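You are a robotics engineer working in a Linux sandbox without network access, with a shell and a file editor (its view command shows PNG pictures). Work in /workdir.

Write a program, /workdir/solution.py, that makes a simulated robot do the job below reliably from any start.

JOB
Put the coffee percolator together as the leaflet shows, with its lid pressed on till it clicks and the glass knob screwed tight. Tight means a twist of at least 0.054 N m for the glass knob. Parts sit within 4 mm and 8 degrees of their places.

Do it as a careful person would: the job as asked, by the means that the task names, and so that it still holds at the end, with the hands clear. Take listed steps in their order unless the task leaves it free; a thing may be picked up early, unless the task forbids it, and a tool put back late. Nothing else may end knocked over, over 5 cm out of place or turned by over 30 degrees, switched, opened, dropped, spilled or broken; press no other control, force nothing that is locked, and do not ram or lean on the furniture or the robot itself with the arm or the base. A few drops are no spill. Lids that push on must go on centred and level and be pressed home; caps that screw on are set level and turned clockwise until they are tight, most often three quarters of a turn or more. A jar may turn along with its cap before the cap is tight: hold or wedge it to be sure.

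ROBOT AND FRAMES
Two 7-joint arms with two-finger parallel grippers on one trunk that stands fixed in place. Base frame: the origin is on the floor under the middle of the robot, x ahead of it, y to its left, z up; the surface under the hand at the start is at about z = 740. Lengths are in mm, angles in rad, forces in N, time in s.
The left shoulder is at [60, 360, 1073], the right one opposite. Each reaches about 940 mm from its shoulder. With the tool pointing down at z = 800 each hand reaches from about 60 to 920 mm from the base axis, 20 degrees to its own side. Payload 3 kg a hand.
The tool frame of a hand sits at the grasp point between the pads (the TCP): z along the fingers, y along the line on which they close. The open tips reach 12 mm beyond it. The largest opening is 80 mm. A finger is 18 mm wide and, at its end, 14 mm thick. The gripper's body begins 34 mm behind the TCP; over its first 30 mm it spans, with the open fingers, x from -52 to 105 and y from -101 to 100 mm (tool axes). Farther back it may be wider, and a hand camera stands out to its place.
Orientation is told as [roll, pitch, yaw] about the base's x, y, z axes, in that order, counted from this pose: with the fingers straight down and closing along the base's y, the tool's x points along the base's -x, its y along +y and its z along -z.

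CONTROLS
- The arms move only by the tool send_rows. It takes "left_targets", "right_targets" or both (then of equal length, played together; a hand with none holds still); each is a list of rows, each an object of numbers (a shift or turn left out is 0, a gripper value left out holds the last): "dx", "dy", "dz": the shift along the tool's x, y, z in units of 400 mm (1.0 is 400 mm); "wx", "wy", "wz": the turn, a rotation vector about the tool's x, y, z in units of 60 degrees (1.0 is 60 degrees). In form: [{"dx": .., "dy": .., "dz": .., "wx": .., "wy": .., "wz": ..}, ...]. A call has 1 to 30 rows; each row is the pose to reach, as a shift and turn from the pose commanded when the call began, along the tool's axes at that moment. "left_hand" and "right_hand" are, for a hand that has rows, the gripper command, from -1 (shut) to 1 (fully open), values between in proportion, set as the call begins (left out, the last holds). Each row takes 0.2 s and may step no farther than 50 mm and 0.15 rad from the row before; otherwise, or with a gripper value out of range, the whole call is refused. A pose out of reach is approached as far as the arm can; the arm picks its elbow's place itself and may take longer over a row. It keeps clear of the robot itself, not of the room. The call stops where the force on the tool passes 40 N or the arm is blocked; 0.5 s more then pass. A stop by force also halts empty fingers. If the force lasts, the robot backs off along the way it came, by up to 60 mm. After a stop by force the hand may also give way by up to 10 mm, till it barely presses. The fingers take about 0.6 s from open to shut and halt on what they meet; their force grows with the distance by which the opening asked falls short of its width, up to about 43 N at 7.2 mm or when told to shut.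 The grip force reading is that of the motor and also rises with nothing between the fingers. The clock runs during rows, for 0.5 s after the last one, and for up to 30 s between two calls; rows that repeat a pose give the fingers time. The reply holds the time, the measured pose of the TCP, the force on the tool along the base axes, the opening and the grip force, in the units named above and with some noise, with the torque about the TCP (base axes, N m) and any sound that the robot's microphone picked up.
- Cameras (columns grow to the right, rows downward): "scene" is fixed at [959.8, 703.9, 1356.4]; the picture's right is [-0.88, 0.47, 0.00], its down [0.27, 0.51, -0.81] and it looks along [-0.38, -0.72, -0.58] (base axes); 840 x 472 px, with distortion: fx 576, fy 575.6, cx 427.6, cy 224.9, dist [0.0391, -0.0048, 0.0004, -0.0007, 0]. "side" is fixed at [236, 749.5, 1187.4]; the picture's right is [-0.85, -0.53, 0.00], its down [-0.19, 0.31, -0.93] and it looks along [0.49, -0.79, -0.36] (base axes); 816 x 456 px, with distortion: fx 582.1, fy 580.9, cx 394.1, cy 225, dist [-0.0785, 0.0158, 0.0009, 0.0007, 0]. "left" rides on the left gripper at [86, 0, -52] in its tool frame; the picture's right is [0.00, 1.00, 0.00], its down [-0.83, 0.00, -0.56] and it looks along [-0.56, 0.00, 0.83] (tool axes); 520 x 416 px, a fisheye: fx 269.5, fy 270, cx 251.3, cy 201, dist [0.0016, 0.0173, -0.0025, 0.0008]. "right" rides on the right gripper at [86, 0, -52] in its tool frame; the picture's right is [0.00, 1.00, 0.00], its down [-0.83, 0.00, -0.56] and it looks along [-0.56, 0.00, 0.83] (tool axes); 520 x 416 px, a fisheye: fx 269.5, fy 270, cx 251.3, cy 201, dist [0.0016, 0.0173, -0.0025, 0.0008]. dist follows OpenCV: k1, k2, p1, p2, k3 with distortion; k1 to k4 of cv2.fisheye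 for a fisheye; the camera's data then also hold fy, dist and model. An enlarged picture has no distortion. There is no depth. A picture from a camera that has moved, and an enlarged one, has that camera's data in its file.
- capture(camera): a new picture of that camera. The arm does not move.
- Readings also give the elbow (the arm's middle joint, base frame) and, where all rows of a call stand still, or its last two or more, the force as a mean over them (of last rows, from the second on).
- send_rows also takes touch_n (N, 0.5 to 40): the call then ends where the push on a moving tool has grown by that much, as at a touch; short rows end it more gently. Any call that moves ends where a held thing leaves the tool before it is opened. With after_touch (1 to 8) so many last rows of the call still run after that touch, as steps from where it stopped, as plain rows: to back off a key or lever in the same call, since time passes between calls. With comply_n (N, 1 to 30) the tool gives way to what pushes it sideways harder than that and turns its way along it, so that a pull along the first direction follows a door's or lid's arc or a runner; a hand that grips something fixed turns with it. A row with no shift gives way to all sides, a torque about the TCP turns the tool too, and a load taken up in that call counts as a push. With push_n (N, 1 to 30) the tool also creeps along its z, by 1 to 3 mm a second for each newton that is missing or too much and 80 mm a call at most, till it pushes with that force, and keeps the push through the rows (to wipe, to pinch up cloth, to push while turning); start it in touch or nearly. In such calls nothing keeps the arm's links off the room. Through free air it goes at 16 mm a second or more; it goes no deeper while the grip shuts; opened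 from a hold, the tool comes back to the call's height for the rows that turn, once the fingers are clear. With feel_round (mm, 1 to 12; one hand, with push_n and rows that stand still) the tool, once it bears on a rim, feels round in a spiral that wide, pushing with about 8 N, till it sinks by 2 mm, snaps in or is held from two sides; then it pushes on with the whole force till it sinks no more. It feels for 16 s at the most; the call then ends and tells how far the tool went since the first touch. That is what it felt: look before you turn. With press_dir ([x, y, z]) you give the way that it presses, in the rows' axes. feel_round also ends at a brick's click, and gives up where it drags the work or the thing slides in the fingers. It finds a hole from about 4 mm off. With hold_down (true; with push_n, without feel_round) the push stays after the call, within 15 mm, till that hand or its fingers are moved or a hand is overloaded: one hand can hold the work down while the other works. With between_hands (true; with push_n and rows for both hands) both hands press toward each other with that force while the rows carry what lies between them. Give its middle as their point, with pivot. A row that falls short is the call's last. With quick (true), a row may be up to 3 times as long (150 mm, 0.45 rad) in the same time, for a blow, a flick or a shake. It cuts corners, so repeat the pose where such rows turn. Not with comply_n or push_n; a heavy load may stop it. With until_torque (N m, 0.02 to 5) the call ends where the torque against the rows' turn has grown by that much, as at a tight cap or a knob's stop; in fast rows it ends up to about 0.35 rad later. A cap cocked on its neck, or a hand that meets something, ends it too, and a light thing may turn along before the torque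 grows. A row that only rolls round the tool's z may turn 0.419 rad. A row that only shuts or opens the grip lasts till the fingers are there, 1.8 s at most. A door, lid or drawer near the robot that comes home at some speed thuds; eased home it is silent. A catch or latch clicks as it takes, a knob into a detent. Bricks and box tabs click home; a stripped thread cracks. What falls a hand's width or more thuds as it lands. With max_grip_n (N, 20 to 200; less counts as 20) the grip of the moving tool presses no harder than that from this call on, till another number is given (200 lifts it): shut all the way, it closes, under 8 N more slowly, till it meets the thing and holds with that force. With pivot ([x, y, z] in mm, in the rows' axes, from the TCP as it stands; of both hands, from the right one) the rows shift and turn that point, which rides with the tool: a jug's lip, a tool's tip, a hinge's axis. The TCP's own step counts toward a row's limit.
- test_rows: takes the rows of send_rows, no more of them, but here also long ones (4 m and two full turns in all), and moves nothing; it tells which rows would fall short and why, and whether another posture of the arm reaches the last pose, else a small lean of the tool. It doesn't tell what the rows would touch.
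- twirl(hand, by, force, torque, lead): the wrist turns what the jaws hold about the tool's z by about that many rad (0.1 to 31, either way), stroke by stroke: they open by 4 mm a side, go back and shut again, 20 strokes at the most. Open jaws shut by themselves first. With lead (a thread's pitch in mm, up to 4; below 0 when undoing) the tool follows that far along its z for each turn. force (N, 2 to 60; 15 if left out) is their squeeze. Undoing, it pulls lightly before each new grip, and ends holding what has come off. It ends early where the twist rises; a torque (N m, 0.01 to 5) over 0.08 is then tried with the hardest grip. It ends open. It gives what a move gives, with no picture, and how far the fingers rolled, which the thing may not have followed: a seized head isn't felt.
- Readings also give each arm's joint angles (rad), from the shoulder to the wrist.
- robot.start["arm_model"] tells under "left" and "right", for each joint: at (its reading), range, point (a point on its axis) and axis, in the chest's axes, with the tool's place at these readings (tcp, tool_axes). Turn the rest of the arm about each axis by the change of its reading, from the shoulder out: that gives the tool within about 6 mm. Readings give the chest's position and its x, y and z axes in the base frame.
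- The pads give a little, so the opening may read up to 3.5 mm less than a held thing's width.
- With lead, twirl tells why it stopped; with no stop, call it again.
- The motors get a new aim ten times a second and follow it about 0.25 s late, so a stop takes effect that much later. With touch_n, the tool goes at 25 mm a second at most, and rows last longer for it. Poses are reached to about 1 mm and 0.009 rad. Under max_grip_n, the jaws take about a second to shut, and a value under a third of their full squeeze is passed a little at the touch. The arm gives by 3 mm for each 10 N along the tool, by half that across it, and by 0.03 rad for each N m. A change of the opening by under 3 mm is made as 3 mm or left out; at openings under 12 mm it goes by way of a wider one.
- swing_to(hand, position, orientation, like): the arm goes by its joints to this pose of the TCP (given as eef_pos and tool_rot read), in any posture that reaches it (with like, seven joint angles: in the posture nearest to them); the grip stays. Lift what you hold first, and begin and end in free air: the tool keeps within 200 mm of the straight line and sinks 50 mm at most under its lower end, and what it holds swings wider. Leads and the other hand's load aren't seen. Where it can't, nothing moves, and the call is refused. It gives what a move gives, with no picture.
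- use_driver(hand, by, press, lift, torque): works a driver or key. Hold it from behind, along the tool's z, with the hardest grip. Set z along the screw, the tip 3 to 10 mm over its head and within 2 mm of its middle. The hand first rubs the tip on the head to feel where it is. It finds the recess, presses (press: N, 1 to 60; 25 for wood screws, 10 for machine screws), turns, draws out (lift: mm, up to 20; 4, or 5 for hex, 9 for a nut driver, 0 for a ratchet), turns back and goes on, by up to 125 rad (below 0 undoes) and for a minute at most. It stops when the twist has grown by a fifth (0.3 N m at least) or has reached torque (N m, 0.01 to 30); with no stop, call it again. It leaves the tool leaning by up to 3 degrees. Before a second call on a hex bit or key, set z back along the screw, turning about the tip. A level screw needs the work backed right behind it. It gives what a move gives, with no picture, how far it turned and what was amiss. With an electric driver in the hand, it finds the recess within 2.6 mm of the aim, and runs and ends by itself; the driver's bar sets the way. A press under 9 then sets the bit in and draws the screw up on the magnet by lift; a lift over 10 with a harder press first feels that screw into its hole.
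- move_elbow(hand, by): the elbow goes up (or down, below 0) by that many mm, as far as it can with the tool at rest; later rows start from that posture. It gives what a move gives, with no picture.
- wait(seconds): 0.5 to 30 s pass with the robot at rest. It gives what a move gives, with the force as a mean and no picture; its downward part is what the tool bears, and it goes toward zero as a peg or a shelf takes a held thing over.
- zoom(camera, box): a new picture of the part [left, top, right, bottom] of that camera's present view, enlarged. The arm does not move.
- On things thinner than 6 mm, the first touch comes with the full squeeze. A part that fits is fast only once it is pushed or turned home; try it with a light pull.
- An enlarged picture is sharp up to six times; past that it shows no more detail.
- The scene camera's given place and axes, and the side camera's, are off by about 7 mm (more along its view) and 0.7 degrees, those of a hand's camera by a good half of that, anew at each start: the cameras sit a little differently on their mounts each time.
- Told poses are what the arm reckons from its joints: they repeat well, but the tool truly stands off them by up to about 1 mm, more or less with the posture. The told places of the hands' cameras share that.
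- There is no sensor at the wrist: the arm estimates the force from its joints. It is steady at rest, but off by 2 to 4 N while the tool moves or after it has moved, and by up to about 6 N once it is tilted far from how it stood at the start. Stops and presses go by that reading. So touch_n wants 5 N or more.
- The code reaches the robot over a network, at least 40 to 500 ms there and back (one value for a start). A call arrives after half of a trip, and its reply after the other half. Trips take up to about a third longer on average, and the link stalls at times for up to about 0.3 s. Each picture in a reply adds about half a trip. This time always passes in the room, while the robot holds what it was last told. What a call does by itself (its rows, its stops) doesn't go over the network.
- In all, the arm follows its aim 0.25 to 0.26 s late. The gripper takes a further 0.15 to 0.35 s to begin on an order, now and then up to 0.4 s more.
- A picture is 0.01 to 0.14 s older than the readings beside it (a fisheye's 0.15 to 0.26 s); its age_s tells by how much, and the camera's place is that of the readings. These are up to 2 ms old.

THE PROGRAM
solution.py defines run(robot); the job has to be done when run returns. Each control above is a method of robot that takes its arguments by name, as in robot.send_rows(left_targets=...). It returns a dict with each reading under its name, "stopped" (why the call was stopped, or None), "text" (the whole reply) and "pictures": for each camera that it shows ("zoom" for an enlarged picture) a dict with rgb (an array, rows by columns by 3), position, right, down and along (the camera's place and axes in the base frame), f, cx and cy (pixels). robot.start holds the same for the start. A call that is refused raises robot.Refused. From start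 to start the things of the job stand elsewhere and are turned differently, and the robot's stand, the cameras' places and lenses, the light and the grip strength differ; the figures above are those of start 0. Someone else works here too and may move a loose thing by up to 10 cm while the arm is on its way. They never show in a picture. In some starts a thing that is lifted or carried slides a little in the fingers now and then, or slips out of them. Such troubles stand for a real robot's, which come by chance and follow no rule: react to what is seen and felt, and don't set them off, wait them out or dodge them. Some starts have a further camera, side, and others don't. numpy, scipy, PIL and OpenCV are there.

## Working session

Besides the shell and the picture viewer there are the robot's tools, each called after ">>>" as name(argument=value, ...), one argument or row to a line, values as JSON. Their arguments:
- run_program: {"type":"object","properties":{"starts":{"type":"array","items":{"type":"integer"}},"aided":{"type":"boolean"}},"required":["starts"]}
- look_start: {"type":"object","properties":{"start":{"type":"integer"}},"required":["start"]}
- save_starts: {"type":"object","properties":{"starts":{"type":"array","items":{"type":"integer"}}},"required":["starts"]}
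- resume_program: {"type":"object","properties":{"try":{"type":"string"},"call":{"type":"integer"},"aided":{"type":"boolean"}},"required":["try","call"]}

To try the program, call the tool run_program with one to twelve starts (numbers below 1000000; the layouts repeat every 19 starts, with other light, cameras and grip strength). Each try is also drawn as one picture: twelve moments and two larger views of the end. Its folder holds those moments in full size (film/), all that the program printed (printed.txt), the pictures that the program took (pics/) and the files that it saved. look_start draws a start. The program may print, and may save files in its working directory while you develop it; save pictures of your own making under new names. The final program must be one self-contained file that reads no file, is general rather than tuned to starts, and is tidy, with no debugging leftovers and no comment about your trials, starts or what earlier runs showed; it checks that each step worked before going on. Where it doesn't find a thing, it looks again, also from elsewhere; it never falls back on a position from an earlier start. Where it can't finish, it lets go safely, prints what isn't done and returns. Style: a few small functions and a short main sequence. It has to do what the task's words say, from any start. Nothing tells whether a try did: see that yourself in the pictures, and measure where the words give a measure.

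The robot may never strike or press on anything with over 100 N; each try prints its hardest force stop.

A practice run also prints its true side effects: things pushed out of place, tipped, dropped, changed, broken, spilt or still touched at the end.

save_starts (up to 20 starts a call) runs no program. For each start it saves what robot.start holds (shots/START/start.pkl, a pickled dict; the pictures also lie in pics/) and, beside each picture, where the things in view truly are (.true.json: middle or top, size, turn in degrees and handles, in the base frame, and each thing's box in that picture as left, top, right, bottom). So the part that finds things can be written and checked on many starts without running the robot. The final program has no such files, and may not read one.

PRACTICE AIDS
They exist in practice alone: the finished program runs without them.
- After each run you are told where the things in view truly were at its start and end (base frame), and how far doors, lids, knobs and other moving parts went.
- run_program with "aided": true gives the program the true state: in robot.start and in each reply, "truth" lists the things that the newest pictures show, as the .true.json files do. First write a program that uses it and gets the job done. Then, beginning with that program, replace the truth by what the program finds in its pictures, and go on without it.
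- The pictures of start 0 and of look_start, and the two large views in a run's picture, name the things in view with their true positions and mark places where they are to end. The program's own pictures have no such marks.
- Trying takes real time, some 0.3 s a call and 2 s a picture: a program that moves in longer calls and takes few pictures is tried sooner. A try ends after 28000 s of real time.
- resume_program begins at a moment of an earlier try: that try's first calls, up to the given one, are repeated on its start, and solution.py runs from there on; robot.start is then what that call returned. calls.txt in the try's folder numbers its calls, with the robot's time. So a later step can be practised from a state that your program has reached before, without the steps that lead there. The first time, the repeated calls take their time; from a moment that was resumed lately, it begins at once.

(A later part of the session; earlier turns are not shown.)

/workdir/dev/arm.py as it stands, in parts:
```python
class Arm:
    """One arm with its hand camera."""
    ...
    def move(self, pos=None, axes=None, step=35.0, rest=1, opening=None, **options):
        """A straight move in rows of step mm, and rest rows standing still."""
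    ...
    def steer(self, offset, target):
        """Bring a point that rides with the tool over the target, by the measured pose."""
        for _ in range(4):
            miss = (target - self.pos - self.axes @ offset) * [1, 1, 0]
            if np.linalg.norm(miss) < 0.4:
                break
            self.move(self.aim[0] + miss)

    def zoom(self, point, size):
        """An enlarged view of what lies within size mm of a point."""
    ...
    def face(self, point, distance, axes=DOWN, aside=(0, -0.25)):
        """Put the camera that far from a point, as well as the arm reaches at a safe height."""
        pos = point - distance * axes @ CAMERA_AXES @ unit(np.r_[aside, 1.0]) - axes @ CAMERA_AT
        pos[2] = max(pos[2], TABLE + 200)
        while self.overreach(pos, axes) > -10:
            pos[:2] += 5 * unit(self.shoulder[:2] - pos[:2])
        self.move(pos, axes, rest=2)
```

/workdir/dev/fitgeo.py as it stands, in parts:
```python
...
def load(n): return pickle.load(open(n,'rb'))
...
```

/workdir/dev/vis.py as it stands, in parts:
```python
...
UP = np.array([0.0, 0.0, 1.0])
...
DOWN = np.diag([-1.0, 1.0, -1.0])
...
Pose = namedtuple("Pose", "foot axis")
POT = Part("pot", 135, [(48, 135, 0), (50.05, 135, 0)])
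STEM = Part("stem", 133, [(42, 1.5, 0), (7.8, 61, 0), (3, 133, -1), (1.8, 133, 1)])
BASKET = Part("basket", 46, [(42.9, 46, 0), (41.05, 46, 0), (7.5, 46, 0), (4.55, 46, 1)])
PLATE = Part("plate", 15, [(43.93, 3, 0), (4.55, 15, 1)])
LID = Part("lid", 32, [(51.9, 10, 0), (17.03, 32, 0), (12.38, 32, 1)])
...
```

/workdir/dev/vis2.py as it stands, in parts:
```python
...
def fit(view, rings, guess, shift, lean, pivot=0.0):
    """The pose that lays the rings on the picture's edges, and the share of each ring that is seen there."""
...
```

View /workdir/start0/pics/000_scene.png

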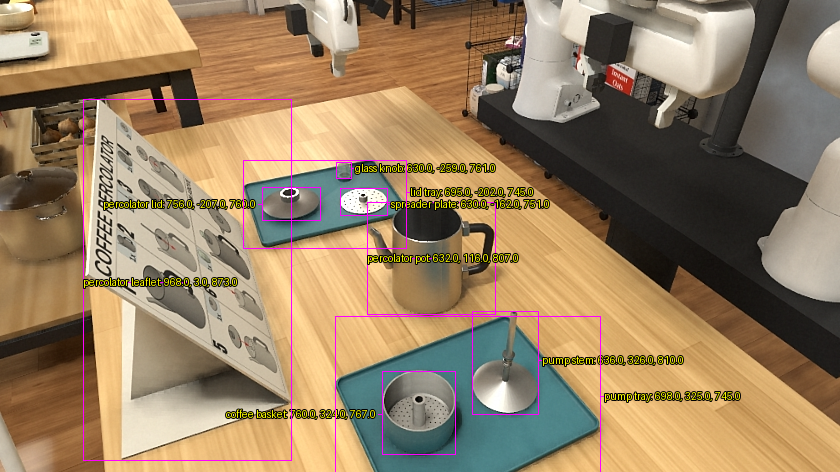

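```bash
cd /workdir; cat runs/008_start0/printed.txt | cut -c1-260 | head -90; ls runs/008_start0 runs/008_start0/pics | head -80; cat runs/008_start0/calls.txt | head -20; python3 -c "
import pickle
s=pickle.load(open('shots/0/start.pkl','rb'));print(s.keys());print(s['text'][:1500])"; cat shots/0/pics/000_scene.true.json | head -c 3500
```

```text
  cal pot [635.72 112.57 748.36] [ -0.12   0.63 100.  ] [0.98 0.99] None
  cal pot [639.59 109.64 747.96] [-1.05 -0.21 99.99] [0.96 0.83] None
  cal pot [633.3  115.84 756.23] [-1.25 -0.1  99.99] [0.99 0.99] stopped in row 7 (left hand): the force on the tool passed its limit at 50 N (the readings are from after the stop) (hand on the other arm); the commanded pose is now the measured one
  cal pot [635.85 113.79 748.63] [  0.01   0.24 100.  ] [0.98 1.  ] None
  cal pot [638.91 116.95 748.27] [  0.12   0.1  100.  ] [1.   0.87] None
mount pot [-1.13 -0.93  9.35  0.29  0.27  0.37] foot [639.38 113.09] truth [639.47 113.13 740.  ] res 2.6882889891294535
  cal plate [ 627.66 -162.2   750.37] [ -0.24   0.65 100.  ] [1. 1.] None
  cal plate [ 630.02 -164.91  750.58] [ -0.83   0.06 100.  ] [1. 1.] None
  cal plate [ 628.43 -164.11  751.71] [ -0.64   0.37 100.  ] [1. 1.] None
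  cal plate [ 628.41 -160.88  750.31] [  0.03   0.72 100.  ] [1. 1.] None
  cal plate [ 630.07 -159.13  751.13] [  0.23   0.48 100.  ] [1. 1.] None
mount plate [-1.8  -0.58  7.59  0.29  0.62  0.22] foot [ 630.81 -162.13] truth [ 630. -162.  744.] res 0.35958991332794726
  cal pot [638.07 109.63 743.61] [  0.58  -0.1  100.  ] [0.98 0.98] None
  cal pot [644.37 111.53 742.81] [ -0.64   0.24 100.  ] [0.94 0.88] None
  cal pot [640.53 109.78 744.08] [  0.1    0.13 100.  ] [1.   0.97] None
  cal pot [635.84 110.12 743.85] [  0.42  -0.58 100.  ] [0.94 0.96] None
  cal pot [636.21 113.18 743.35] [ -0.27  -0.26 100.  ] [1.   0.84] None
mount pot [ 3.83 -2.26  2.98 -0.32  0.11 -0.21] foot [639.52 113.29] truth [639.47 113.13 740.  ] res 0.9280730430383276
  cal basket [761.36 319.79 745.97] [  0.1    0.15 100.  ] [1.   0.91 0.54 1.  ] None
  cal basket [765.34 322.83 745.9 ] [ -0.1    0.76 100.  ] [1.   0.97 0.89 1.  ] None
  cal basket [763.05 320.04 746.28] [ -0.1    0.68 100.  ] [1.   0.69 0.43 1.  ] None
  cal basket [758.29 320.76 746.38] [  0.24   0.06 100.  ] [1.   0.72 0.43 1.  ] None
  cal basket [757.52 322.86 746.33] [  0.15  -0.19 100.  ] [1.   0.97 0.48 1.  ] None
mount basket [ 3.62 -1.93  1.61 -0.3   0.16  0.12] foot [761.22 324.01] truth [760. 324. 744.] res 0.5585250834926155
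----- stem
locate [637.23 326.62 744.69] [-0.  0.  1.] [0.96 0.74 1.   1.  ] truth [636. 326. 744.]
shut t 77.9 [636.6 326.5 865.5] [-0.003, 0.005, -0.002] F [ 1.2 -1.   1.6] Tz 0.18 w 8.0  ['stops so far: 1, the hardest at 50 N']
pot [639.31 114.12 741.03] [-0.  0.  1.] [0.97 0.76]
held [ -1.24   0.48 120.81] [ 0. -0. -1.] seen [ -1.42  -0.22 121.13] [  1.16   0.04 -99.99] [0.89 0.58 0.   0.8 ]
pot again [639.17 113.49 740.93] [0.51 0.56]
TRUTH pot [632, 116] z[740, 875] t0 y159; stem [638, 115] z[884, 1018] t0 y-91;
touch t 95.2 [638.5 114.7 865.5] [-0.003, 0.005, -0.003] F [-0.1  0.9  1.6] Tz 0.0 w 8.0 stopped in row 26 (left hand): the force on the tool changed by as much as was asked; the  ['stops so far: 1, the hardest at 50 N']
foot at [ 0.   -0.01  4.37]
TRUTH pot [632, 116] z[740, 875] t0 y159; stem [638, 114] z[744, 877] t0 y-91;
TRUTH stem [638, 114] z[744, 877] t0 y-91;
----- basket
locate [761.7  324.18 743.72] [-0.  0.  1.] [1.   0.91 0.52 1.  ] truth [760. 324. 744.]
shut t 111.7 [761.2 324.1 785.6] [-0.005, 0.004, -0.003] F [-0.8  0.9  1.2] Tz 0.09 w 13.4  ['stops so far: 1, the hardest at 50 N']
pot [639.48 113.68 740.25] [-0.  0.  1.] [0.8  0.59]
tip [638.65 114.91 744.25] [1. 1.]
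held [-0.67  0.29 41.87] [ 0. -0. -1.] seen [ 0.09 -0.2  41.78] [  -0.4    -0.22 -100.  ] [0.67 0.78 0.81 1.  ]
pot again [639.4  113.32 740.59] [0.47 0.59]
TRUTH pot [632, 116] z[740, 875] t0 y159; basket [638, 115] z[886, 932] t0 y-91;
touch t 126.2 [638.9 115.6 847.6] [-0.003, 0.004, -0.003] F [-1.3  0.2  0.8] Tz 0.05 w 13.4 stopped in row 15 (left hand): the force on the tool changed by as much as was asked; the  ['stops so far: 1, the hardest at 50 N']
foot at [-0.84  1.6  65.82]
TRUTH pot [632, 116] z[740, 875] t0 y159; basket [638, 115] z[806, 852] t0 y-91;
TRUTH basket [638, 115] z[806, 852] t0 y-91;
----- plate
locate [ 630.77 -162.06  744.14] [-0. -0.  1.] [1. 1.] truth [ 630. -162.  744.]
shut t 148.3 [ 630.7 -162.2  760.4] [0.0, 0.002, 0.007] F [0.9 0.  0.6] Tz -0.02 w 14.1  ['stops so far: 1, the hardest at 50 N']
pot [638.53 111.9  740.45] [0. 0. 1.] [0.87 0.72]
tip [638.3  113.23 744.45] [0.77 0.98]
held [-0.11  0.14 16.26] [ 0.  0. -1.] seen [-4.64  3.72 11.49] [  6.34  -7.72 -99.5 ] [0.32 0.22]
pot again [640.14 114.72 740.41] [0.14 0.14]
TRUTH pot [633, 126] z[740, 875] t0 y164; plate [630, -160] z[744, 759] t0 y-84;
touch t 162.1 [634.4 109.5 866. ] [0.002, 0.002, 0.007] F [ 1.2 -1.7  1. ] Tz -0.23 w 0.0 stopped in row 2 (right hand): the force on the tool changed by as much as was asked; the  ['stops so far: 1, the hardest at 50 N']
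foot at [  0.46   1.37 114.51]
TRUTH pot [633, 126] z[740, 875] t0 y164; plate [630, -160] z[744, 759] t0 y-84;
TRUTH plate [630, -160] z[744, 759] t0 y-84;
----- lid
locate [ 758.17 -207.98  741.76] [-0.02  0.02  1.  ] [0.44 0.   0.  ] truth [ 756. -207.  744.]
shut t 184.2 [ 758.1 -208.1  908.1] [-0.003, -0.004, 0.005] F [ 1.2 -0.4 -0.2] Tz -0.12 w 0.0  ['stops so far: 2, the hardest at 58 N']
pot [640.67 131.78 739.61] [0. 0. 1.] [0.14 0.13]
held [  0.59   0.62 166.33] [-0. -0. -1.] seen [  6.11   3.46 167.43] [-10.48  -6.28 -99.25] [0.07 0.   0.  ]
pot again [643.91 129.67 739.78] [0.07 0.04]
TRUTH pot [746, -53] z[692, 897] t97 y-172; lid [756, -207] z[744, 776] t0 y-95;
touch t 199.9 [646.2 128.2 814.6] [-0.003, -0.002, 0.005] F [ 0.1 -0.5 -0.2] Tz -0.11 w 0.0  ['stops so far: 2, the hardest at 58 N']
foot at [ -0.25  -0.65 -92.85]
TRUTH pot [746, -53] z[692, 897] t97 y-172; lid [756, -207] z[744, 776] t0 y-95;
push t 202.5 [646.  127.6 775.8] [-0.003, -0.002, 0.005] F [ 2.  -0.3 -1.7] Tz 0.01 w 0.0  ['stops so far: 2, the hardest at 58 N']
TRUTH pot [746, -53] z[692, 897] t97 y-172; lid [756, -207] z[744, 776] t0 y-95;
push t 205.0 [646.6 127.6 752.5] [0.0, -0.002, 0.005] F [-7.5 -9.6 20.2] Tz -0.02 w 0.0  ['stops so far: 2, the hardest at 58 N']
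TRUTH pot [746, -53] z[692, 897] t97 y-172; lid [756, -207] z[744, 776] t0 y-95;
push t 207.6 [646.6 127.6 752.5] [0.0, -0.002, 0.005] F [-12.1 -13.4  29.2] Tz -0.01 w 0.0  ['stops so far: 2, the hardest at 58 N']
TRUTH pot [746, -53] z[692, 897] t97 y-172; lid [756, -207] z[744, 776] t0 y-95;
TRUTH lid [756, -207] z[744, 776] t0 y-95;
----- knob
shut t 226.7 [ 630.5 -259.6  768.8] [-0.007, 0.0, 0.007] F [ 1.3  1.3 -0.1] Tz 0.17 w 28.6  ['stops so far: 2, the hardest at 58 N']
pot [647.51 127.16 870.18] [ 0.01 -0.02  1.  ] [0.04 0.13 0.  ]
TRUTH pot [746, -53] z[692, 897] t97 y-172; knob [647, 127] z[897, 931] t0 y-102;
touch t 246.4 [647.7 125.6 820.1] [-0.007, 0.0, 0.007] F [ 1.5 -0.1 -1.5] Tz -0.06 w 28.1  ['stops so far: 2, the hardest at 58 N']
foot at [-0.31 -0.96 55.3 ]
TRUTH pot [746, -53] z[692, 897] t97 y-172; knob [647, 125] z[795, 829] t0 y-102;
twirl t 267.8 [648.4 125.2 817.5] [-0.004, 0.011, 2.093] F [0.  0.5 0.1] Tz -0.04 w 0.3 the grip shut on nothing ['stops so far: 2, the hardest at 58 N', 'fingers rolled: 1.047', 'strokes: 1']
TRUTH pot [746, -53] z[692, 897] t97 y-172; lid [756, -207] z[744, 776] t0 y-95; knob [648, 126] z[740, 774] t0 y-166;
twirl t 270.2 [648.4 125.2 817.6] [-0.004, 0.011, 2.093] F [0.1 0.4 0.2] Tz -0.03 w 0.3 the jaws are shut, and hold nothing ['stops so far: 2, the hardest at 58 N', 'fingers rolled: 0.0', 'strokes: 0']
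TRUTH pot [746, -53] z[692, 897] t97 y-172; lid [756, -207] z[744, 776] t0 y-95; knob [648, 126] z[740, 774] t0 y-166;
twirl t 272.4 [648.3 125.2 817.5] [-0.004, 0.011, 2.093] F [0.  0.5 0. ] Tz -0.04 w 0.3 the jaws are shut, and hold nothing ['stops so far: 2, the hardest at 58 N', 'fingers rolled: 0.0', 'strokes: 0']
TRUTH pot [746, -53] z[692, 897] t97 y-172; lid [756, -207] z[744, 776] t0 y-95; knob [648, 126] z[740, 774] t0 y-166;
TRUTH knob [648, 126] z[740, 774] t0 y-166;
runs/008_start0:
calls.txt
film
film.png
pics
printed.txt
solution.py

runs/008_start0/pics:
000_left.json
000_left.png
000_right.json
000_right.png
000_scene.json
000_scene.png
000_side.json
000_side.png
002_zoom.json
002_zoom.png
005_zoom.json
005_zoom.png
007_zoom.json
007_zoom.png
010_zoom.json
010_zoom.png
012_zoom.json
012_zoom.png
015_zoom.json
015_zoom.png
017_zoom.json
017_zoom.png
020_zoom.json
020_zoom.png
022_zoom.json
022_zoom.png
025_zoom.json
025_zoom.png
029_zoom.json
029_zoom.png
031_zoom.json
031_zoom.png
034_zoom.json
034_zoom.png
036_zoom.json
036_zoom.png
039_zoom.json
039_zoom.png
041_zoom.json
041_zoom.png
044_zoom.json
044_zoom.png
046_zoom.json
046_zoom.png
049_zoom.json
049_zoom.png
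051_zoom.json
051_zoom.png
052_scene.json
052_scene.png
054_zoom.json
054_zoom.png
069_zoom.json
069_zoom.png
071_zoom.json
071_zoom.png
075_scene.json
075_scene.png
078_scene.json
078_scene.png
081_scene.json
081_scene.png
083_zoom.json
083_zoom.png
084_scene.json
084_scene.png
086_zoom.json
086_zoom.png
096_zoom.json
096_zoom.png
098_zoom.json
1 2.6 s send_rows
2 2.7 s zoom
3 6.0 s send_rows
4 6.1 s zoom
5 8.7 s send_rows
6 8.8 s zoom
7 12.1 s send_rows
8 12.2 s zoom
9 14.6 s send_rows
10 14.7 s zoom
11 18.0 s send_rows
12 18.1 s zoom
13 21.3 s send_rows
14 21.4 s zoom
15 23.9 s send_rows
16 24.0 s zoom
17 27.2 s send_rows
18 27.3 s zoom
19 29.7 s send_rows
20 29.8 s zoom
dict_keys(['stopped', 'text', 'time', 'left_eef_pos', 'left_tool_rot', 'left_wrist_force', 'left_wrist_torque', 'left_grip_width', 'left_gripper_force', 'left_joint angles', 'left_elbow', 'right_eef_pos', 'right_tool_rot', 'right_wrist_force', 'right_wrist_torque', 'right_grip_width', 'right_gripper_force', 'right_joint angles', 'right_elbow', 'chest position', 'chest axes', 'pictures', 'arm_model'])
time: 0.0
left_eef_pos: [519.8, 315.8, 1120.2]
left_tool_rot: [0.0, 0.0, 0.0]
left_wrist_force: [0.0, 0.0, 0.0]
left_wrist_torque: [0.0, 0.0, 0.0]
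left_grip_width: 79.9
left_gripper_force: 0.0
left_joint angles: [0.002, -0.293, 0.086, 2.26, 0.026, 1.175, 0.073]
left_elbow: [47.0, 352.9, 1399.1]
right_eef_pos: [678.0, -152.8, 1035.7]
right_tool_rot: [0.0, 0.0, -0.002]
right_wrist_force: [0.0, 0.0, 0.0]
right_wrist_torque: [0.0, 0.0, 0.0]
right_grip_width: 79.9
right_gripper_force: 0.1
right_joint angles: [0.25, 0.344, 0.084, 1.698, -0.031, 1.1, 0.344]
right_elbow: [236.7, -308.0, 1343.0]
chest position: [-0.0, -0.1, 1073.2]
chest axes: [[1.0, 0.0, 0.0], [0.0, 1.0, 0.0], [0.0, 0.0, 1.0]]
{"time_s": 0.0, "things": [{"name": "percolator pot", "centre": [632.0, 116.0, 807.0], "size": [190.0, 108.0, 135.0], "yaw": 159.0, "tilt": 0, "foot_top_z": [740.0, 875.0], "box": [367, 202, 495, 314]}, {"name": "pump stem", "centre": [636.0, 326.0, 810.0], "size": [84.0, 84.0, 133.0], "yaw": -91.0, "tilt": 0, "foot_top_z": [744.0, 877.0], "box": [472, 311, 538, 414]}, {"name": "coffee basket", "centre": [760.0, 324.0, 767.0], "size": [84.0, 84.0, 46.0], "yaw": -91.0, "tilt": 0, "foot_top_z": [744.0, 790.0], "box": [382, 371, 455, 454]}, {"name": "spreader plate", "centre": [630.0, -162.0, 751.0], "size": [85.0, 85.0, 15.0], "yaw": -95.0, "tilt": 0, "foot_top_z": [744.0, 759.0], "box": [340, 188, 387, 215]}, {"name": "percolator lid", "centre": [756.0, -207.0, 760.0], "size": [100.0, 100.0, 32.0], "yaw": -95.0, "tilt": 0, "foot_top_z": [744.0, 776.0], "box": [262, 187, 320, 220]}, {"name": "glass knob", "centre": [630.0, -259.0, 761.0], "size": [30.0, 30.0, 34.0], "yaw": -95.0, "tilt": 0, "foot_top_z": [744.0, 778.0], "box": [336, 162, 351, 178]}, {"name": "lid tray", "centre": [695.0, -202.0, 745.0], "size": [210.0, 270.0, 11.0], "yaw": -95.0, "tilt": 0, "foot_top_z": [740.0, 751.0], "box": [243, 160, 406, 248]}, {"name": "percolator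 leaflet", "centre": [968.0, 3.0, 873.0], "size": [420.0, 193.0, 265.0], "yaw": -95.0, "tilt": 0, "foot_top_z": [740.0, 1005.0], "box": [83, 99, 291, 460]}, {"name": "pump tray", "centre": [698.0, 325.0, 745.0], "size": [210.0, 270.0, 11.0], "yaw": -91.0, "tilt": 0, "foot_top_z": [740.0, 751.0], "box": [335, 316, 600, 475]}]}
```

```bash
cd /workdir; cat > dev/dbg.py <<'EOF'


np.set_printoptions(precision=2, suppress=True, linewidth=160)
import time as _time, pickle as _pickle
LOG = open('calls.log', 'w', buffering=1)
def note(*a):
    print(*a); print(*a, file=LOG)
def truth(r):
    t = r['truth']['things'] if isinstance(r['truth'], dict) else r['truth']
    return {x['name'].split()[-1]: x for x in t}
def true_foot(r, name):
    t = truth(r)[name]
    f = np.r_[t['centre'][:2], t['foot_top_z'][0]]
    if name == 'pot':
        y = np.radians(t['yaw']); f -= 8 * np.array([np.cos(y), np.sin(y), 0])
    return f
def tell(robot, *names):
    T = truth(robot.capture(camera='scene'))
    note('TRUTH', *[f"{n} {T[n]['centre'][:2]} z{T[n]['foot_top_z']} t{T[n]['tilt']} y{T[n]['yaw']};".replace('.0','') for n in names if n in T])
class Logged:
    def __init__(self, robot, layout=None):
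        self._r, self.start, self.Refused, self.n = robot, dict(robot.start), robot.Refused, 0
        if 'arm_model' not in self.start or 'left' not in self.start.get('pictures', {}):
            s = _pickle.load(open(f'/workdir/shots/{layout}/start.pkl', 'rb'))
            self.start = {**s, **self.start, 'pictures': s['pictures']}
    def __getattr__(self, name):
        f = getattr(self._r, name)
        def call(**kw):
            r = f(**kw); self.n += 1
            args = {k: (len(v) if k.endswith('targets') else (np.round(v, 2).tolist() if not isinstance(v, str) else v)) for k, v in kw.items()}
            s = f'#{self.n} {name} {args}'
            for k in ('left', 'right'):
                if (k + '_targets' in kw or kw.get('hand') == k or name == 'wait') and k + '_eef_pos' in r:
                    s += f" | t{r['time']} {r[k+'_eef_pos']} {r[k+'_tool_rot']} F{r[k+'_wrist_force']} T{r[k+'_wrist_torque']} w{r[k+'_grip_width']} g{r[k+'_gripper_force']}"
            if name not in ('zoom', 'capture'):
                s += ' ' + str(r.get('stopped') or '') + ' ' + str([l for l in r['text'].split('\n') if not l.startswith(('left', 'right', 'chest', 'time', 'stopped'))] or '')
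                s += str([k for k in r if not k.startswith(('left', 'right', 'chest', 'time', 'stopped', 'text', 'pictures', 'truth'))] or '')
            print(s, file=LOG)
            return r
        return call
EOF
cat > dev/m1.py <<'EOF'

def arms(robot):
    L, R = Arm(robot, 'left'), Arm(robot, 'right')
    R.mount = np.array([-1.8,-0.5,7.6, .28,.61,.15]); L.mount = np.array([4.0,-2.5,2.5,-.4,.07,.05])
    return L, R

def run(robot):
    robot = Logged(robot, 0)
    L, R = arms(robot)
    F = {n: true_foot(robot.start, n) for n in ('pot','stem','basket','plate','lid','knob')}
    R.move([420,-430,1050], DOWN)
    potg = F['pot']
    for arm, part, grip, op in ((L, STEM, 121, 30), (L, BASKET, 43, 35), (R, PLATE, 16.5, 35), (R, LID, 34, 55)):
        note('-----', part.name)
        for attempt in range(3):
            r = robot.capture(camera='scene'); foot = true_foot(r, part.name) if part.name in truth(r) else F[part.name]
            arm.face(foot + part.height / 2 * UP, 250)
            view = arm.zoom(foot + part.height / 2 * UP, 75)
            pose, share = fit(view, part.rings, Pose(foot, UP), (10, 10, 4), 0.02)
            note('locate', pose.foot, pose.axis, share, 'truth', foot)
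            foot = pose.foot
            arm.move(np.r_[foot[:2], 940], DOWN, opening=op)
            arm.move(foot + (grip + 30) * UP)
            arm.steer(np.zeros(3), foot)
            arm.move(np.r_[arm.aim[0][:2], foot[2] + grip], step=8, touch_n=8)
            arm.move(opening=0, rest=5)
            held = Pose((foot - arm.pos) @ arm.axes, UP @ arm.axes)
            arm.move(arm.aim[0] + 30 * UP, step=10)
            arm.move(np.r_[arm.aim[0][:2], 915 + grip], step=25)
            if arm.width > 4: arm.move(np.r_[potg[0], potg[1] + 100 * arm.outward, arm.aim[0][2]], step=25, rest=2)
            if arm.width > 4: break
        view = arm.zoom(potg + 135 * UP, 72)
        pot, share = fit(view, POT.rings, Pose(np.r_[potg[:2], 740], UP), (20, 20, 1), 0.005)
        note('pot', pot.foot, pot.axis, share)
        if share.min() < 0.4: return
        target = potg = np.r_[pot.foot[:2], 740]
        if part in (BASKET, PLATE):
            tip, share = fit(view, STEM.rings[2:], Pose(pot.foot + 4 * UP, UP), (4, 4, 0), 0)
            note('tip', tip.foot, share)
            target = tip.foot
        arm.move(np.r_[target[:2], arm.aim[0][2] - 15], step=25, rest=2)
        view = arm.zoom(arm.pos + arm.axes @ held.foot + (part.height * 0.5) * UP, 80)
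        pose, share = fit(view, part.rings, Pose(arm.pos + arm.axes @ held.foot, arm.axes @ held.axis), (4, 4, 4), 0.1, grip)
        seen = Pose((pose.foot - arm.pos) @ arm.axes, pose.axis @ arm.axes)
        note('held', held.foot, held.axis, 'seen', seen.foot, seen.axis * 100, share)
        if share.max() < 0.5: return
        held = seen
        p2, share = fit(view, POT.rings, pot, (3, 3, 0.2), 0.002); note('pot again', p2.foot, share)
        arm.move(arm.aim[0] - 15 * UP)
        arm.steer(held.foot, target)
        tell(robot, 'pot', part.name)
        arm.move(arm.aim[0] - 170 * UP * (1 if part is STEM else 0.6), step=6, touch_n=8)
        note('foot at', arm.pos + arm.axes @ held.foot - potg)
        tell(robot, 'pot', part.name)
        if part is LID:
            for n in (10, 15, 20, 25, 30):
                arm.move(rest=8, push_n=n)
                note('foot at', arm.pos + arm.axes @ held.foot - potg)
                tell(robot, 'pot', part.name)
        arm.move(opening=op - 5, rest=5)
        arm.move(np.r_[arm.aim[0][:2], 960], step=15)
        tell(robot, part.name)
        arm.face(potg + 135 * UP, 200); arm.zoom(potg + 135 * UP, 72)
        if part is BASKET: arm.move([420, 430, 1050])
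EOF
cat dev/vis.py dev/vis2.py dev/arm.py dev/dbg.py dev/m1.py > solution.py
```

```text
(no output)
```

>>> run_program(
  starts=[0],
  aided=true,
)

```text
start 0: the program ran to its end; ended at 44 s after 32 calls; force stops 0; side effects: none; picture: runs/009_start0/film.png
truly, at the start (base frame, mm): percolator pot middle [632.0, 116.0, 807.0], turned 159.0 degrees; pump stem middle [636.0, 326.0, 810.0], turned -91.0 degrees; coffee basket middle [760.0, 324.0, 767.0], turned -91.0 degrees; spreader plate middle [630.0, -162.0, 751.0], turned -95.0 degrees; percolator lid middle [756.0, -207.0, 760.0], turned -95.0 degrees; glass knob middle [630.0, -259.0, 761.0], turned -95.0 degrees; lid tray middle [695.0, -202.0, 745.0], turned -95.0 degrees; percolator leaflet middle [968.0, 3.0, 873.0], turned -95.0 degrees; pump tray middle [698.0, 325.0, 745.0], turned -91.0 degrees
truly, at the end (base frame, mm): percolator pot middle [590.0, 85.0, 807.0], turned 160.0 degrees; pump stem middle [618.0, 225.0, 764.0], turned 77.0 degrees; coffee basket middle [760.0, 324.0, 767.0], turned -91.0 degrees; spreader plate middle [630.0, -162.0, 751.0], turned -95.0 degrees; percolator lid middle [756.0, -207.0, 760.0], turned -95.0 degrees; glass knob middle [630.0, -259.0, 761.0], turned -95.0 degrees; pump tray middle [698.0, 325.0, 745.0], turned -91.0 degrees
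----- stem
locate [637.86 326.32 744.08] [-0.01  0.    1.  ] [0.96 0.57 1.   1.  ] truth [636. 326. 744.]
locate [607.82 229.65 702.69] [0.   0.01 1.  ] [0.12 0.58 0.23 0.  ] truth [618. 225. 703.]
locate [608.47 230.38 702.3 ] [-0.   -0.01  1.  ] [0.17 0.58 0.3  0.  ] truth [618. 225. 703.]
pot [632.63  92.36 740.  ] [ 0. -0.  1.] [0.1 0.1]
```

```bash
cd /workdir; cut -c1-330 runs/009_start0/calls.log
```

```text
#1 send_rows {'right_targets': 12} | t3.0 [419.5, -430.1, 1049.8] [0.0, -0.002, -0.002] F[1.8, 0.1, -0.4] T[-0.04, 0.33, -0.06] w79.9 g0.0  
----- stem
#2 capture {'camera': 'scene'}
#3 send_rows {'left_targets': 7} | t5.2 [635.5, 325.6, 992.7] [0.0, 0.0, 0.0] F[-0.6, 0.0, 0.9] T[-0.15, 0.07, 0.09] w79.9 g0.1  
#4 zoom {'camera': 'left', 'box': [173, 56, 330, 213]}
locate [637.86 326.32 744.08] [-0.01  0.    1.  ] [0.96 0.57 1.   1.  ] truth [636. 326. 744.]
#5 send_rows {'left_targets': 3, 'left_hand': -0.25} | t6.8 [637.5, 326.6, 939.7] [0.0, 0.004, 0.0] F[-0.5, -0.2, 1.1] T[-0.06, 0.09, 0.05] w30.2 g0.0  
#6 send_rows {'left_targets': 3} | t8.0 [638.0, 326.2, 894.7] [0.0, 0.004, 0.0] F[-0.7, 0.3, 1.9] T[-0.24, 0.07, 0.15] w30.2 g0.1  
#7 send_rows {'touch_n': 8, 'left_targets': 5} | t10.0 [638.1, 325.9, 865.2] [0.0, 0.004, 0.0] F[1.1, 0.4, 1.6] T[-0.2, 0.23, 0.13] w30.2 g0.0  
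#8 send_rows {'left_targets': 6, 'left_hand': -1.0} | t12.2 [638.1, 325.9, 865.2] [0.0, 0.004, 0.0] F[1.0, 0.5, 1.5] T[-0.19, 0.23, 0.14] w8.0 g43.4  
#9 send_rows {'left_targets': 4} | t13.6 [637.7, 326.1, 895.2] [0.0, 0.004, 0.0] F[-0.1, 0.4, 0.3] T[-0.13, 0.24, -0.04] w8.0 g43.2  
#10 send_rows {'left_targets': 7} | t15.3 [637.7, 325.9, 1014.1] [0.0, 0.004, 0.0] F[0.0, 0.7, 0.1] T[-0.19, 0.14, -0.05] w0.0 g31.2 stopped in row 6 (left hand): the held thing left the tool; the commanded pose is now the measured one 
#11 capture {'camera': 'scene'}
#12 send_rows {'left_targets': 6} | t17.3 [617.4, 224.9, 952.3] [0.0, 0.004, 0.0] F[0.6, 0.8, 0.8] T[-0.21, 0.35, 0.11] w0.0 g31.3  
#13 zoom {'camera': 'left', 'box': [173, 57, 329, 214]}
locate [607.82 229.65 702.69] [0.   0.01 1.  ] [0.12 0.58 0.23 0.  ] truth [618. 225. 703.]
#14 send_rows {'left_targets': 2, 'left_hand': -0.25} | t18.6 [607.7, 229.5, 939.9] [0.0, 0.002, 0.0] F[-0.5, 0.1, -0.1] T[-0.09, 0.12, 0.0] w30.0 g0.0  
#15 send_rows {'left_targets': 4} | t20.1 [607.5, 230.1, 853.3] [0.0, 0.004, 0.0] F[-1.4, 0.3, 0.4] T[-0.21, 0.05, 0.05] w30.0 g0.1  
#16 send_rows {'left_targets': 2} | t21.1 [607.8, 229.4, 853.6] [0.0, 0.004, 0.0] F[-1.3, 0.9, 0.3] T[-0.25, 0.16, 0.12] w30.0 g0.1  
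#17 send_rows {'touch_n': 8, 'left_targets': 5} | t22.9 [608.2, 230.2, 835.1] [-0.009, 0.003, -0.003] F[0.2, 1.2, -0.6] T[-0.31, 0.09, 0.08] w30.0 g0.0 stopped in row 4 (left hand): the force on the tool changed by as much as was asked; the commanded pose now lies on the row's line, as far along as the tool got 
#18 send_rows {'left_targets': 6, 'left_hand': -1.0} | t25.1 [608.3, 230.0, 835.6] [-0.005, 0.0, -0.002] F[0.2, 2.5, 0.1] T[-0.33, 0.07, -0.05] w0.0 g33.0  
#19 send_rows {'left_targets': 4} | t26.5 [607.7, 229.2, 865.8] [0.0, -0.002, -0.003] F[-0.6, 0.6, 0.1] T[-0.18, 0.09, -0.37] w0.0 g33.2  
#20 send_rows {'left_targets': 8} | t28.7 [607.7, 229.4, 1036.4] [0.0, -0.002, -0.003] F[-1.1, 0.3, 0.5] T[-0.25, 0.15, 0.02] w0.0 g33.3  
#21 capture {'camera': 'scene'}
#22 send_rows {'left_targets': 5} | t30.4 [617.2, 224.0, 952.3] [0.0, 0.002, -0.002] F[-0.3, 1.5, 0.4] T[-0.31, 0.08, -0.12] w0.0 g33.1  
#23 zoom {'camera': 'left', 'box': [173, 57, 330, 213]}
locate [608.47 230.38 702.3 ] [-0.   -0.01  1.  ] [0.17 0.58 0.3  0.  ] truth [618. 225. 703.]
#24 send_rows {'left_targets': 2, 'left_hand': -0.25} | t32.3 [608.2, 229.7, 940.9] [0.0, 0.002, -0.002] F[0.3, 0.0, 0.3] T[-0.08, 0.2, -0.04] w30.0 g0.1  
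#25 send_rows {'left_targets': 4} | t33.8 [608.0, 230.1, 853.3] [0.0, 0.002, -0.002] F[-1.0, -0.1, 2.2] T[-0.08, 0.25, -0.07] w30.0 g0.2  
#26 send_rows {'left_targets': 2} | t34.8 [608.6, 229.7, 853.3] [0.0, 0.002, -0.002] F[-1.2, 0.0, 2.1] T[-0.15, 0.23, -0.02] w30.0 g0.2  
#27 send_rows {'left_targets': 2} | t35.8 [608.2, 230.4, 853.5] [0.0, 0.002, -0.002] F[-0.5, -0.4, 2.1] T[-0.16, 0.17, 0.04] w30.0 g0.0  
#28 send_rows {'touch_n': 8, 'left_targets': 5} | t37.7 [608.8, 230.9, 833.8] [-0.007, 0.0, 0.0] F[0.0, -0.1, 0.0] T[-0.11, 0.04, 0.07] w30.0 g0.1 stopped in row 4 (left hand): the force on the tool changed by as much as was asked; the commanded pose now lies on the row's line, as far along as the tool got 
#29 send_rows {'left_targets': 6, 'left_hand': -1.0} | t39.9 [608.9, 230.8, 834.1] [-0.005, 0.004, -0.001] F[-0.5, -0.1, 1.2] T[-0.12, -0.02, -0.04] w0.0 g33.0  
#30 send_rows {'left_targets': 4} | t41.3 [608.2, 230.5, 863.5] [0.002, 0.004, -0.002] F[0.0, 0.8, -1.2] T[-0.21, 0.18, -0.04] w0.0 g33.3  
#31 send_rows {'left_targets': 8} | t43.5 [608.2, 230.6, 1036.2] [0.002, 0.004, 0.0] F[0.1, 0.4, 0.4] T[-0.14, 0.19, -0.29] w0.0 g33.4  
#32 zoom {'camera': 'left', 'box': [59, 107, 199, 247]}
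pot [632.63  92.36 740.  ] [ 0. -0.  1.] [0.1 0.1]
```

View /workdir/runs/009_start0/film.png

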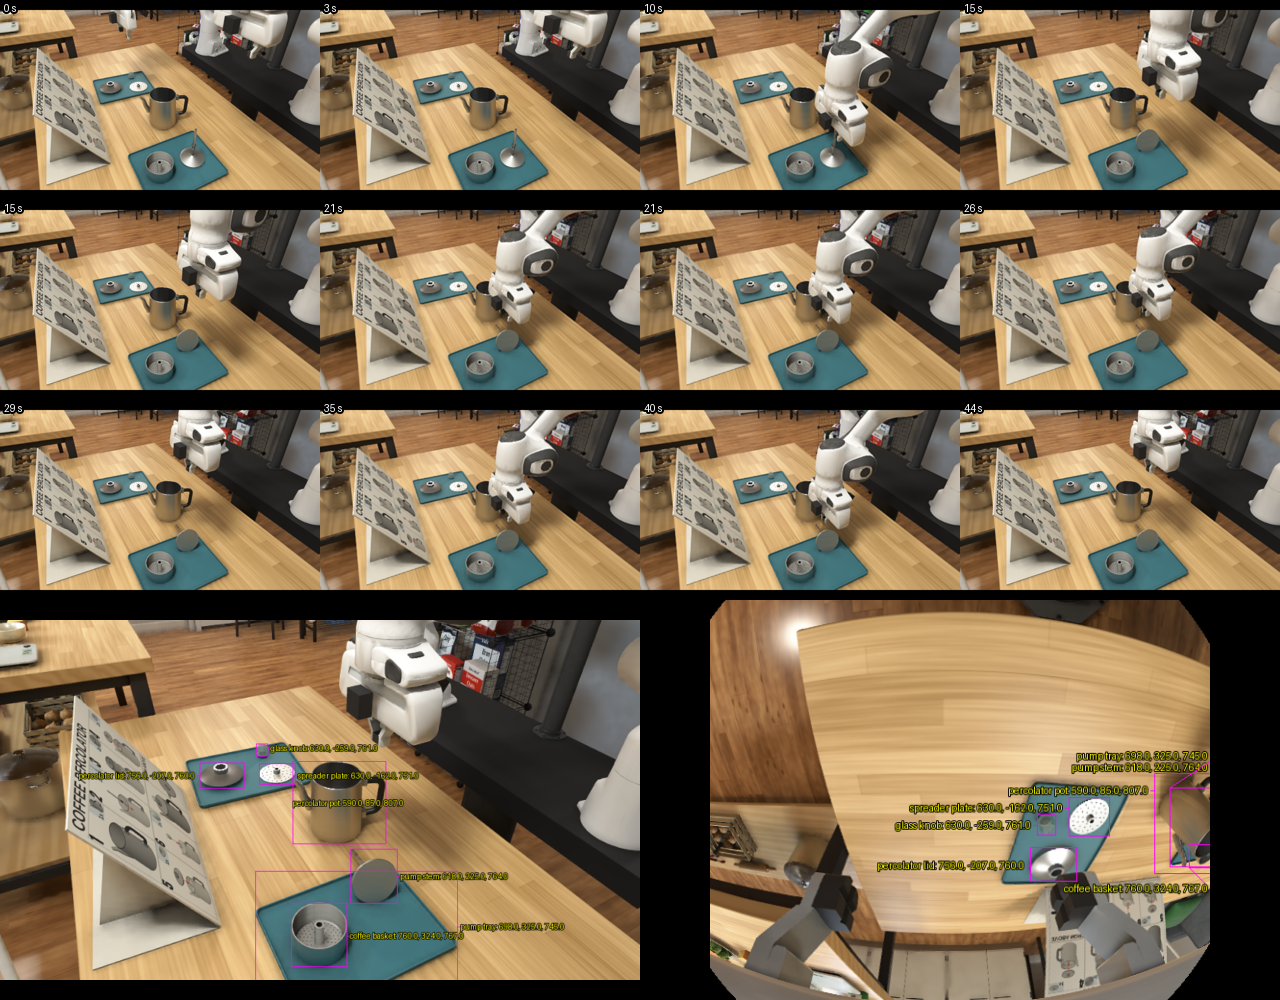

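```bash
cd /workdir; sed -i "s/            foot = pose.foot\n/XX/; s/^            foot = pose.foot$/            foot = pose.foot\n            if share.max() < 0.7: return/" dev/m1.py; cat dev/vis.py dev/vis2.py dev/arm.py dev/dbg.py dev/m1.py > solution.py
```

```text
(no output)
```

>>> run_program(
  starts=[0],
  aided=true,
)

```text
start 0: the program ran to its end; ended at 173 s after 128 calls; force stops 0; side effects: none; picture: runs/010_start0/film.png
truly, at the start (base frame, mm): percolator pot middle [632.0, 116.0, 807.0], turned 159.0 degrees; pump stem middle [636.0, 326.0, 810.0], turned -91.0 degrees; coffee basket middle [760.0, 324.0, 767.0], turned -91.0 degrees; spreader plate middle [630.0, -162.0, 751.0], turned -95.0 degrees; percolator lid middle [756.0, -207.0, 760.0], turned -95.0 degrees; glass knob middle [630.0, -259.0, 761.0], turned -95.0 degrees; lid tray middle [695.0, -202.0, 745.0], turned -95.0 degrees; percolator leaflet middle [968.0, 3.0, 873.0], turned -95.0 degrees; pump tray middle [698.0, 325.0, 745.0], turned -91.0 degrees
truly, at the end (base frame, mm): percolator pot middle [633.0, 117.0, 807.0], turned 159.0 degrees; pump stem middle [639.0, 115.0, 810.0], turned -91.0 degrees; coffee basket middle [639.0, 114.0, 829.0], turned -91.0 degrees; spreader plate middle [639.0, 114.0, 859.0], turned -93.0 degrees; percolator lid middle [640.0, 114.0, 883.0], turned -90.0 degrees; glass knob middle [630.0, -259.0, 761.0], turned -95.0 degrees; pump tray middle [698.0, 325.0, 745.0], turned -91.0 degrees; percolator leaflet middle [968.0, 3.0, 873.0], turned -95.0 degrees; lid tray middle [695.0, -202.0, 745.0], turned -95.0 degrees
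0.7 ]
pot again [639.27 113.53 740.48] [0.46 0.58]
TRUTH pot [632, 116] z[740, 875] t0 y159; stem [637, 114] z[885, 1018] t0 y-91;
foot at [0.32 0.14 3.26]
TRUTH pot [632, 116] z[740, 875] t0 y159; stem [637, 114] z[744, 877] t0 y-91;
TRUTH stem [637, 114] z[744, 877] t0 y-91;
----- basket
locate [761.53 324.19 743.07] [-0.  0.  1.] [1.   0.92 0.54 1.  ] truth [760. 324. 744.]
pot [639.22 114.55 740.01] [0. 0. 1.] [0.74 0.63]
tip [638.09 114.98 744.01] [0.98 1.  ]
held [-0.03 -0.01 43.03] [ 0.  0. -1.] seen [ 0.19  0.02 42.98] [  -0.58    0.08 -100.  ] [0.63 0.77 0.79 1.  ]
pot again [639.09 113.44 740.19] [0.46 0.54]
TRUTH pot [632, 116] z[740, 875] t0 y159; basket [637, 115] z[886, 932] t0 y-91;
foot at [-0.51  0.17 64.92]
TRUTH pot [632, 116] z[740, 875] t0 y159; basket [638, 115] z[806, 852] t0 y-91;
TRUTH basket [638, 115] z[806, 852] t0 y-91;
----- plate
locate [ 631.13 -162.48  743.73] [0. 0. 1.] [1. 1.] truth [ 630. -162.  744.]
pot [639.34 112.62 740.67] [-0. -0.  1.] [0.79 0.77]
tip [638.16 112.99 744.67] [1. 1.]
held [-0.   -0.38 16.87] [-0. -0. -1.] seen [ 0.35 -0.57 16.85] [  -0.22    0.01 -100.  ] [0.76 1.  ]
pot again [639.04 113.3  740.81] [0.46 0.52]
TRUTH pot [632, 116] z[740, 875] t0 y159; plate [637, 113] z[885, 900] t0 y-93;
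foot at [ -0.76   0.21 111.84]
TRUTH pot [632, 116] z[740, 875] t0 y159; plate [638, 113] z[852, 867] t0 y-93;
TRUTH plate [637, 113] z[852, 867] t0 y-93;
----- lid
locate [ 757.52 -207.9   744.17] [-0.  0.  1.] [1.   0.83 1.  ] truth [ 756. -207.  744.]
pot [639.27 112.98 740.52] [-0. -0.  1.] [0.73 0.64]
held [ 0.05 -0.3  33.93] [-0. -0. -1.] seen [ 0.26 -0.57 34.33] [  -0.5    -0.07 -100.  ] [0.66 0.64 0.79]
pot again [638.9  113.42 740.39] [0.27 0.33]
TRUTH pot [632, 116] z[740, 875] t0 y159; lid [639, 113] z[884, 917] t0 y-90;
foot at [  0.23   0.46 128.27]
TRUTH pot [632, 116] z[740, 875] t0 y159; lid [639, 114] z[868, 900] t0 y-90;
foot at [  0.5    0.66 128.07]
TRUTH pot [632, 116] z[740, 875] t0 y159; lid [639, 114] z[868, 900] t0 y-90;
foot at [  0.7    0.83 127.96]
TRUTH pot [632, 116] z[740, 875] t0 y159; lid [639, 114] z[868, 900] t0 y-90;
foot at [  0.4    0.56 126.77]
TRUTH pot [632, 116] z[740, 875] t0 y159; lid [639, 114] z[867, 899] t0 y-90;
foot at [  0.54   0.73 126.76]
TRUTH pot [632, 117] z[740, 875] t0 y159; lid [639, 114] z[867, 899] t0 y-90;
foot at [  0.94   1.06 126.76]
TRUTH pot [632, 117] z[740, 875] t0 y159; lid [639, 114] z[867, 899] t0 y-90;
TRUTH lid [640, 114] z[867, 899] t0 y-90;
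```

```bash
cd /workdir; grep -n "" runs/010_start0/calls.log | sed -n '/----- lid/,$p' | cut -d: -f2- | cut -c1-360; ls runs/010_start0/pics | tail -4
```

```text
----- lid
#91 capture {'camera': 'scene'}
#92 send_rows {'right_targets': 12} | t126.9 [754.4, -207.6, 942.5] [0.0, -0.002, -0.002] F[-1.0, 0.2, -1.0] T[-0.3, 0.07, -0.01] w30.2 g0.0  
#93 zoom {'camera': 'right', 'box': [173, 57, 330, 214]}
locate [ 757.52 -207.9   744.17] [-0.  0.  1.] [1.   0.83 1.  ] truth [ 756. -207.  744.]
#94 send_rows {'right_targets': 2, 'right_hand': 0.38} | t128.2 [756.5, -208.4, 939.9] [0.0, -0.002, -0.002] F[0.6, -0.1, -0.2] T[-0.1, 0.08, 0.01] w55.2 g0.0  
#95 send_rows {'right_targets': 5} | t129.8 [756.5, -208.7, 808.3] [0.0, 0.0, 0.0] F[0.4, -0.7, 0.3] T[0.02, 0.11, -0.23] w55.2 g0.1  
#96 send_rows {'right_targets': 2} | t130.8 [757.5, -207.3, 808.6] [0.0, -0.002, -0.002] F[0.0, -0.9, 0.6] T[-0.06, -0.05, -0.24] w55.2 g0.1  
#97 send_rows {'right_targets': 2} | t131.8 [757.4, -207.4, 808.6] [0.0, -0.002, -0.002] F[0.0, -0.9, 0.6] T[-0.06, -0.05, -0.25] w55.2 g0.0  
#98 send_rows {'right_targets': 2} | t132.9 [757.7, -208.7, 808.7] [0.0, -0.002, -0.002] F[0.6, -0.4, 0.3] T[-0.09, 0.09, -0.22] w55.2 g0.1  
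#99 send_rows {'right_targets': 2} | t133.9 [757.4, -207.2, 808.5] [0.0, -0.002, -0.002] F[1.1, -0.6, -0.2] T[0.07, 0.1, -0.2] w55.2 g0.0  
#100 send_rows {'touch_n': 8, 'right_targets': 5} | t135.9 [757.4, -207.6, 778.0] [0.0, 0.0, -0.002] F[1.5, -0.3, -0.4] T[-0.07, 0.24, 0.17] w55.2 g0.1  
#101 send_rows {'right_targets': 6, 'right_hand': -1.0} | t138.1 [757.5, -207.6, 778.1] [0.0, -0.002, -0.002] F[1.5, -0.3, -0.3] T[-0.07, 0.23, 0.17] w30.9 g43.1  
#102 send_rows {'right_targets': 4} | t139.5 [757.8, -207.6, 808.3] [0.0, -0.002, -0.002] F[0.9, -0.6, -1.5] T[0.04, 0.17, -0.24] w30.9 g42.7  
#103 send_rows {'right_targets': 7} | t141.5 [756.8, -207.4, 948.8] [0.0, -0.002, -0.002] F[1.4, 1.3, -1.8] T[-0.21, 0.03, -0.02] w30.9 g42.6  
#104 send_rows {'right_targets': 13} | t144.7 [638.3, 12.1, 948.7] [0.0, -0.002, -0.002] F[1.8, 0.4, -1.0] T[-0.07, 0.23, -0.15] w30.9 g42.7  
#105 zoom {'camera': 'right', 'box': [307, 101, 509, 303]}
pot [639.27 112.98 740.52] [-0. -0.  1.] [0.73 0.64]
#106 send_rows {'right_targets': 7} | t147.1 [638.4, 112.9, 933.8] [0.0, -0.002, -0.002] F[0.4, 0.8, -0.4] T[-0.11, 0.0, -0.02] w30.9 g42.3  
#107 zoom {'camera': 'right', 'box': [82, 77, 419, 415]}
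held [ 0.05 -0.3  33.93] [-0. -0. -1.] seen [ 0.26 -0.57 34.33] [  -0.5    -0.07 -100.  ] [0.66 0.64 0.79]
pot again [638.9  113.42 740.39] [0.27 0.33]
#108 send_rows {'right_targets': 2} | t148.7 [638.3, 112.8, 919.0] [0.0, -0.002, -0.002] F[-0.5, -0.2, -1.3] T[0.1, 0.0, -0.08] w30.9 g42.9  
#109 send_rows {'right_targets': 2} | t149.7 [639.5, 113.1, 918.6] [0.0, -0.002, -0.002] F[-0.2, -0.2, -1.1] T[0.02, 0.06, -0.07] w30.9 g42.3  
#110 send_rows {'right_targets': 2} | t150.7 [639.5, 113.2, 918.6] [0.0, -0.002, -0.002] F[-0.1, -0.2, -1.0] T[0.01, 0.06, -0.08] w30.9 g42.9  
#111 capture {'camera': 'scene'}
TRUTH pot [632, 116] z[740, 875] t0 y159; lid [639, 113] z[884, 917] t0 y-90;
#112 send_rows {'touch_n': 8, 'right_targets': 18} | t152.6 [639.7, 114.0, 902.6] [0.0, -0.002, -0.002] F[1.2, 0.6, -0.2] T[0.04, 0.16, 0.13] w30.9 g42.5 stopped in row 4 (right hand): the force on the tool changed by as much as was asked; the commanded pose now lies on the row's line, as far along as the tool got 
foot at [  0.23   0.46 128.27]
#113 capture {'camera': 'scene'}
TRUTH pot [632, 116] z[740, 875] t0 y159; lid [639, 114] z[868, 900] t0 y-90;
#114 send_rows {'push_n': 10, 'right_targets': 9} | t155.1 [639.9, 114.2, 902.4] [0.0, -0.004, -0.002] F[-1.6, -1.9, 9.5] T[-0.06, 0.26, 0.12] w30.9 g42.9  
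foot at [  0.5    0.66 128.07]
#115 capture {'camera': 'scene'}
TRUTH pot [632, 116] z[740, 875] t0 y159; lid [639, 114] z[868, 900] t0 y-90;
#116 send_rows {'push_n': 15, 'right_targets': 9} | t157.7 [640.1, 114.3, 902.3] [0.002, -0.004, -0.002] F[-3.4, -3.4, 14.3] T[-0.06, 0.31, 0.12] w30.9 g42.7  
foot at [  0.7    0.83 127.96]
#117 capture {'camera': 'scene'}
TRUTH pot [632, 116] z[740, 875] t0 y159; lid [639, 114] z[868, 900] t0 y-90;
#118 send_rows {'push_n': 20, 'right_targets': 9} | t160.3 [639.8, 114.1, 901.1] [0.0, -0.004, -0.002] F[-5.4, -5.3, 19.3] T[-0.07, 0.45, 0.05] w30.9 g43.3  ['heard: snap']['heard']
foot at [  0.4    0.56 126.77]
#119 capture {'camera': 'scene'}
TRUTH pot [632, 116] z[740, 875] t0 y159; lid [639, 114] z[867, 899] t0 y-90;
#120 send_rows {'push_n': 25, 'right_targets': 9} | t162.8 [639.9, 114.2, 901.1] [0.002, -0.005, -0.002] F[-7.0, -6.9, 24.0] T[-0.11, 0.48, 0.04] w30.9 g42.5  
foot at [  0.54   0.73 126.76]
#121 capture {'camera': 'scene'}
TRUTH pot [632, 117] z[740, 875] t0 y159; lid [639, 114] z[867, 899] t0 y-90;
#122 send_rows {'push_n': 30, 'right_targets': 9} | t165.6 [640.1, 114.5, 901.1] [0.003, -0.011, -0.002] F[-8.5, -7.3, 30.1] T[-0.09, 0.35, 0.04] w30.9 g43.5  
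foot at [  0.94   1.06 126.76]
#123 capture {'camera': 'scene'}
TRUTH pot [632, 117] z[740, 875] t0 y159; lid [639, 114] z[867, 899] t0 y-90;
#124 send_rows {'right_targets': 6, 'right_hand': 0.25} | t169.2 [640.9, 114.2, 901.2] [0.005, -0.011, 0.0] F[1.7, 0.7, 0.5] T[0.02, 0.19, 0.01] w49.8 g0.0  
#125 send_rows {'right_targets': 5} | t170.8 [639.8, 113.5, 939.4] [0.002, 0.002, 0.001] F[0.9, -0.1, -0.1] T[-0.03, 0.1, -0.13] w49.8 g0.0  
#126 capture {'camera': 'scene'}
TRUTH lid [640, 114] z[867, 899] t0 y-90;
#127 send_rows {'right_targets': 5} | t172.6 [655.7, 113.4, 1010.8] [0.0, 0.002, 0.001] F[1.5, 0.5, -0.1] T[-0.07, 0.25, -0.19] w49.8 g0.1  
#128 zoom {'camera': 'right', 'box': [157, 42, 343, 228]}
143_scene.json
143_scene.png
145_zoom.json
145_zoom.png
```

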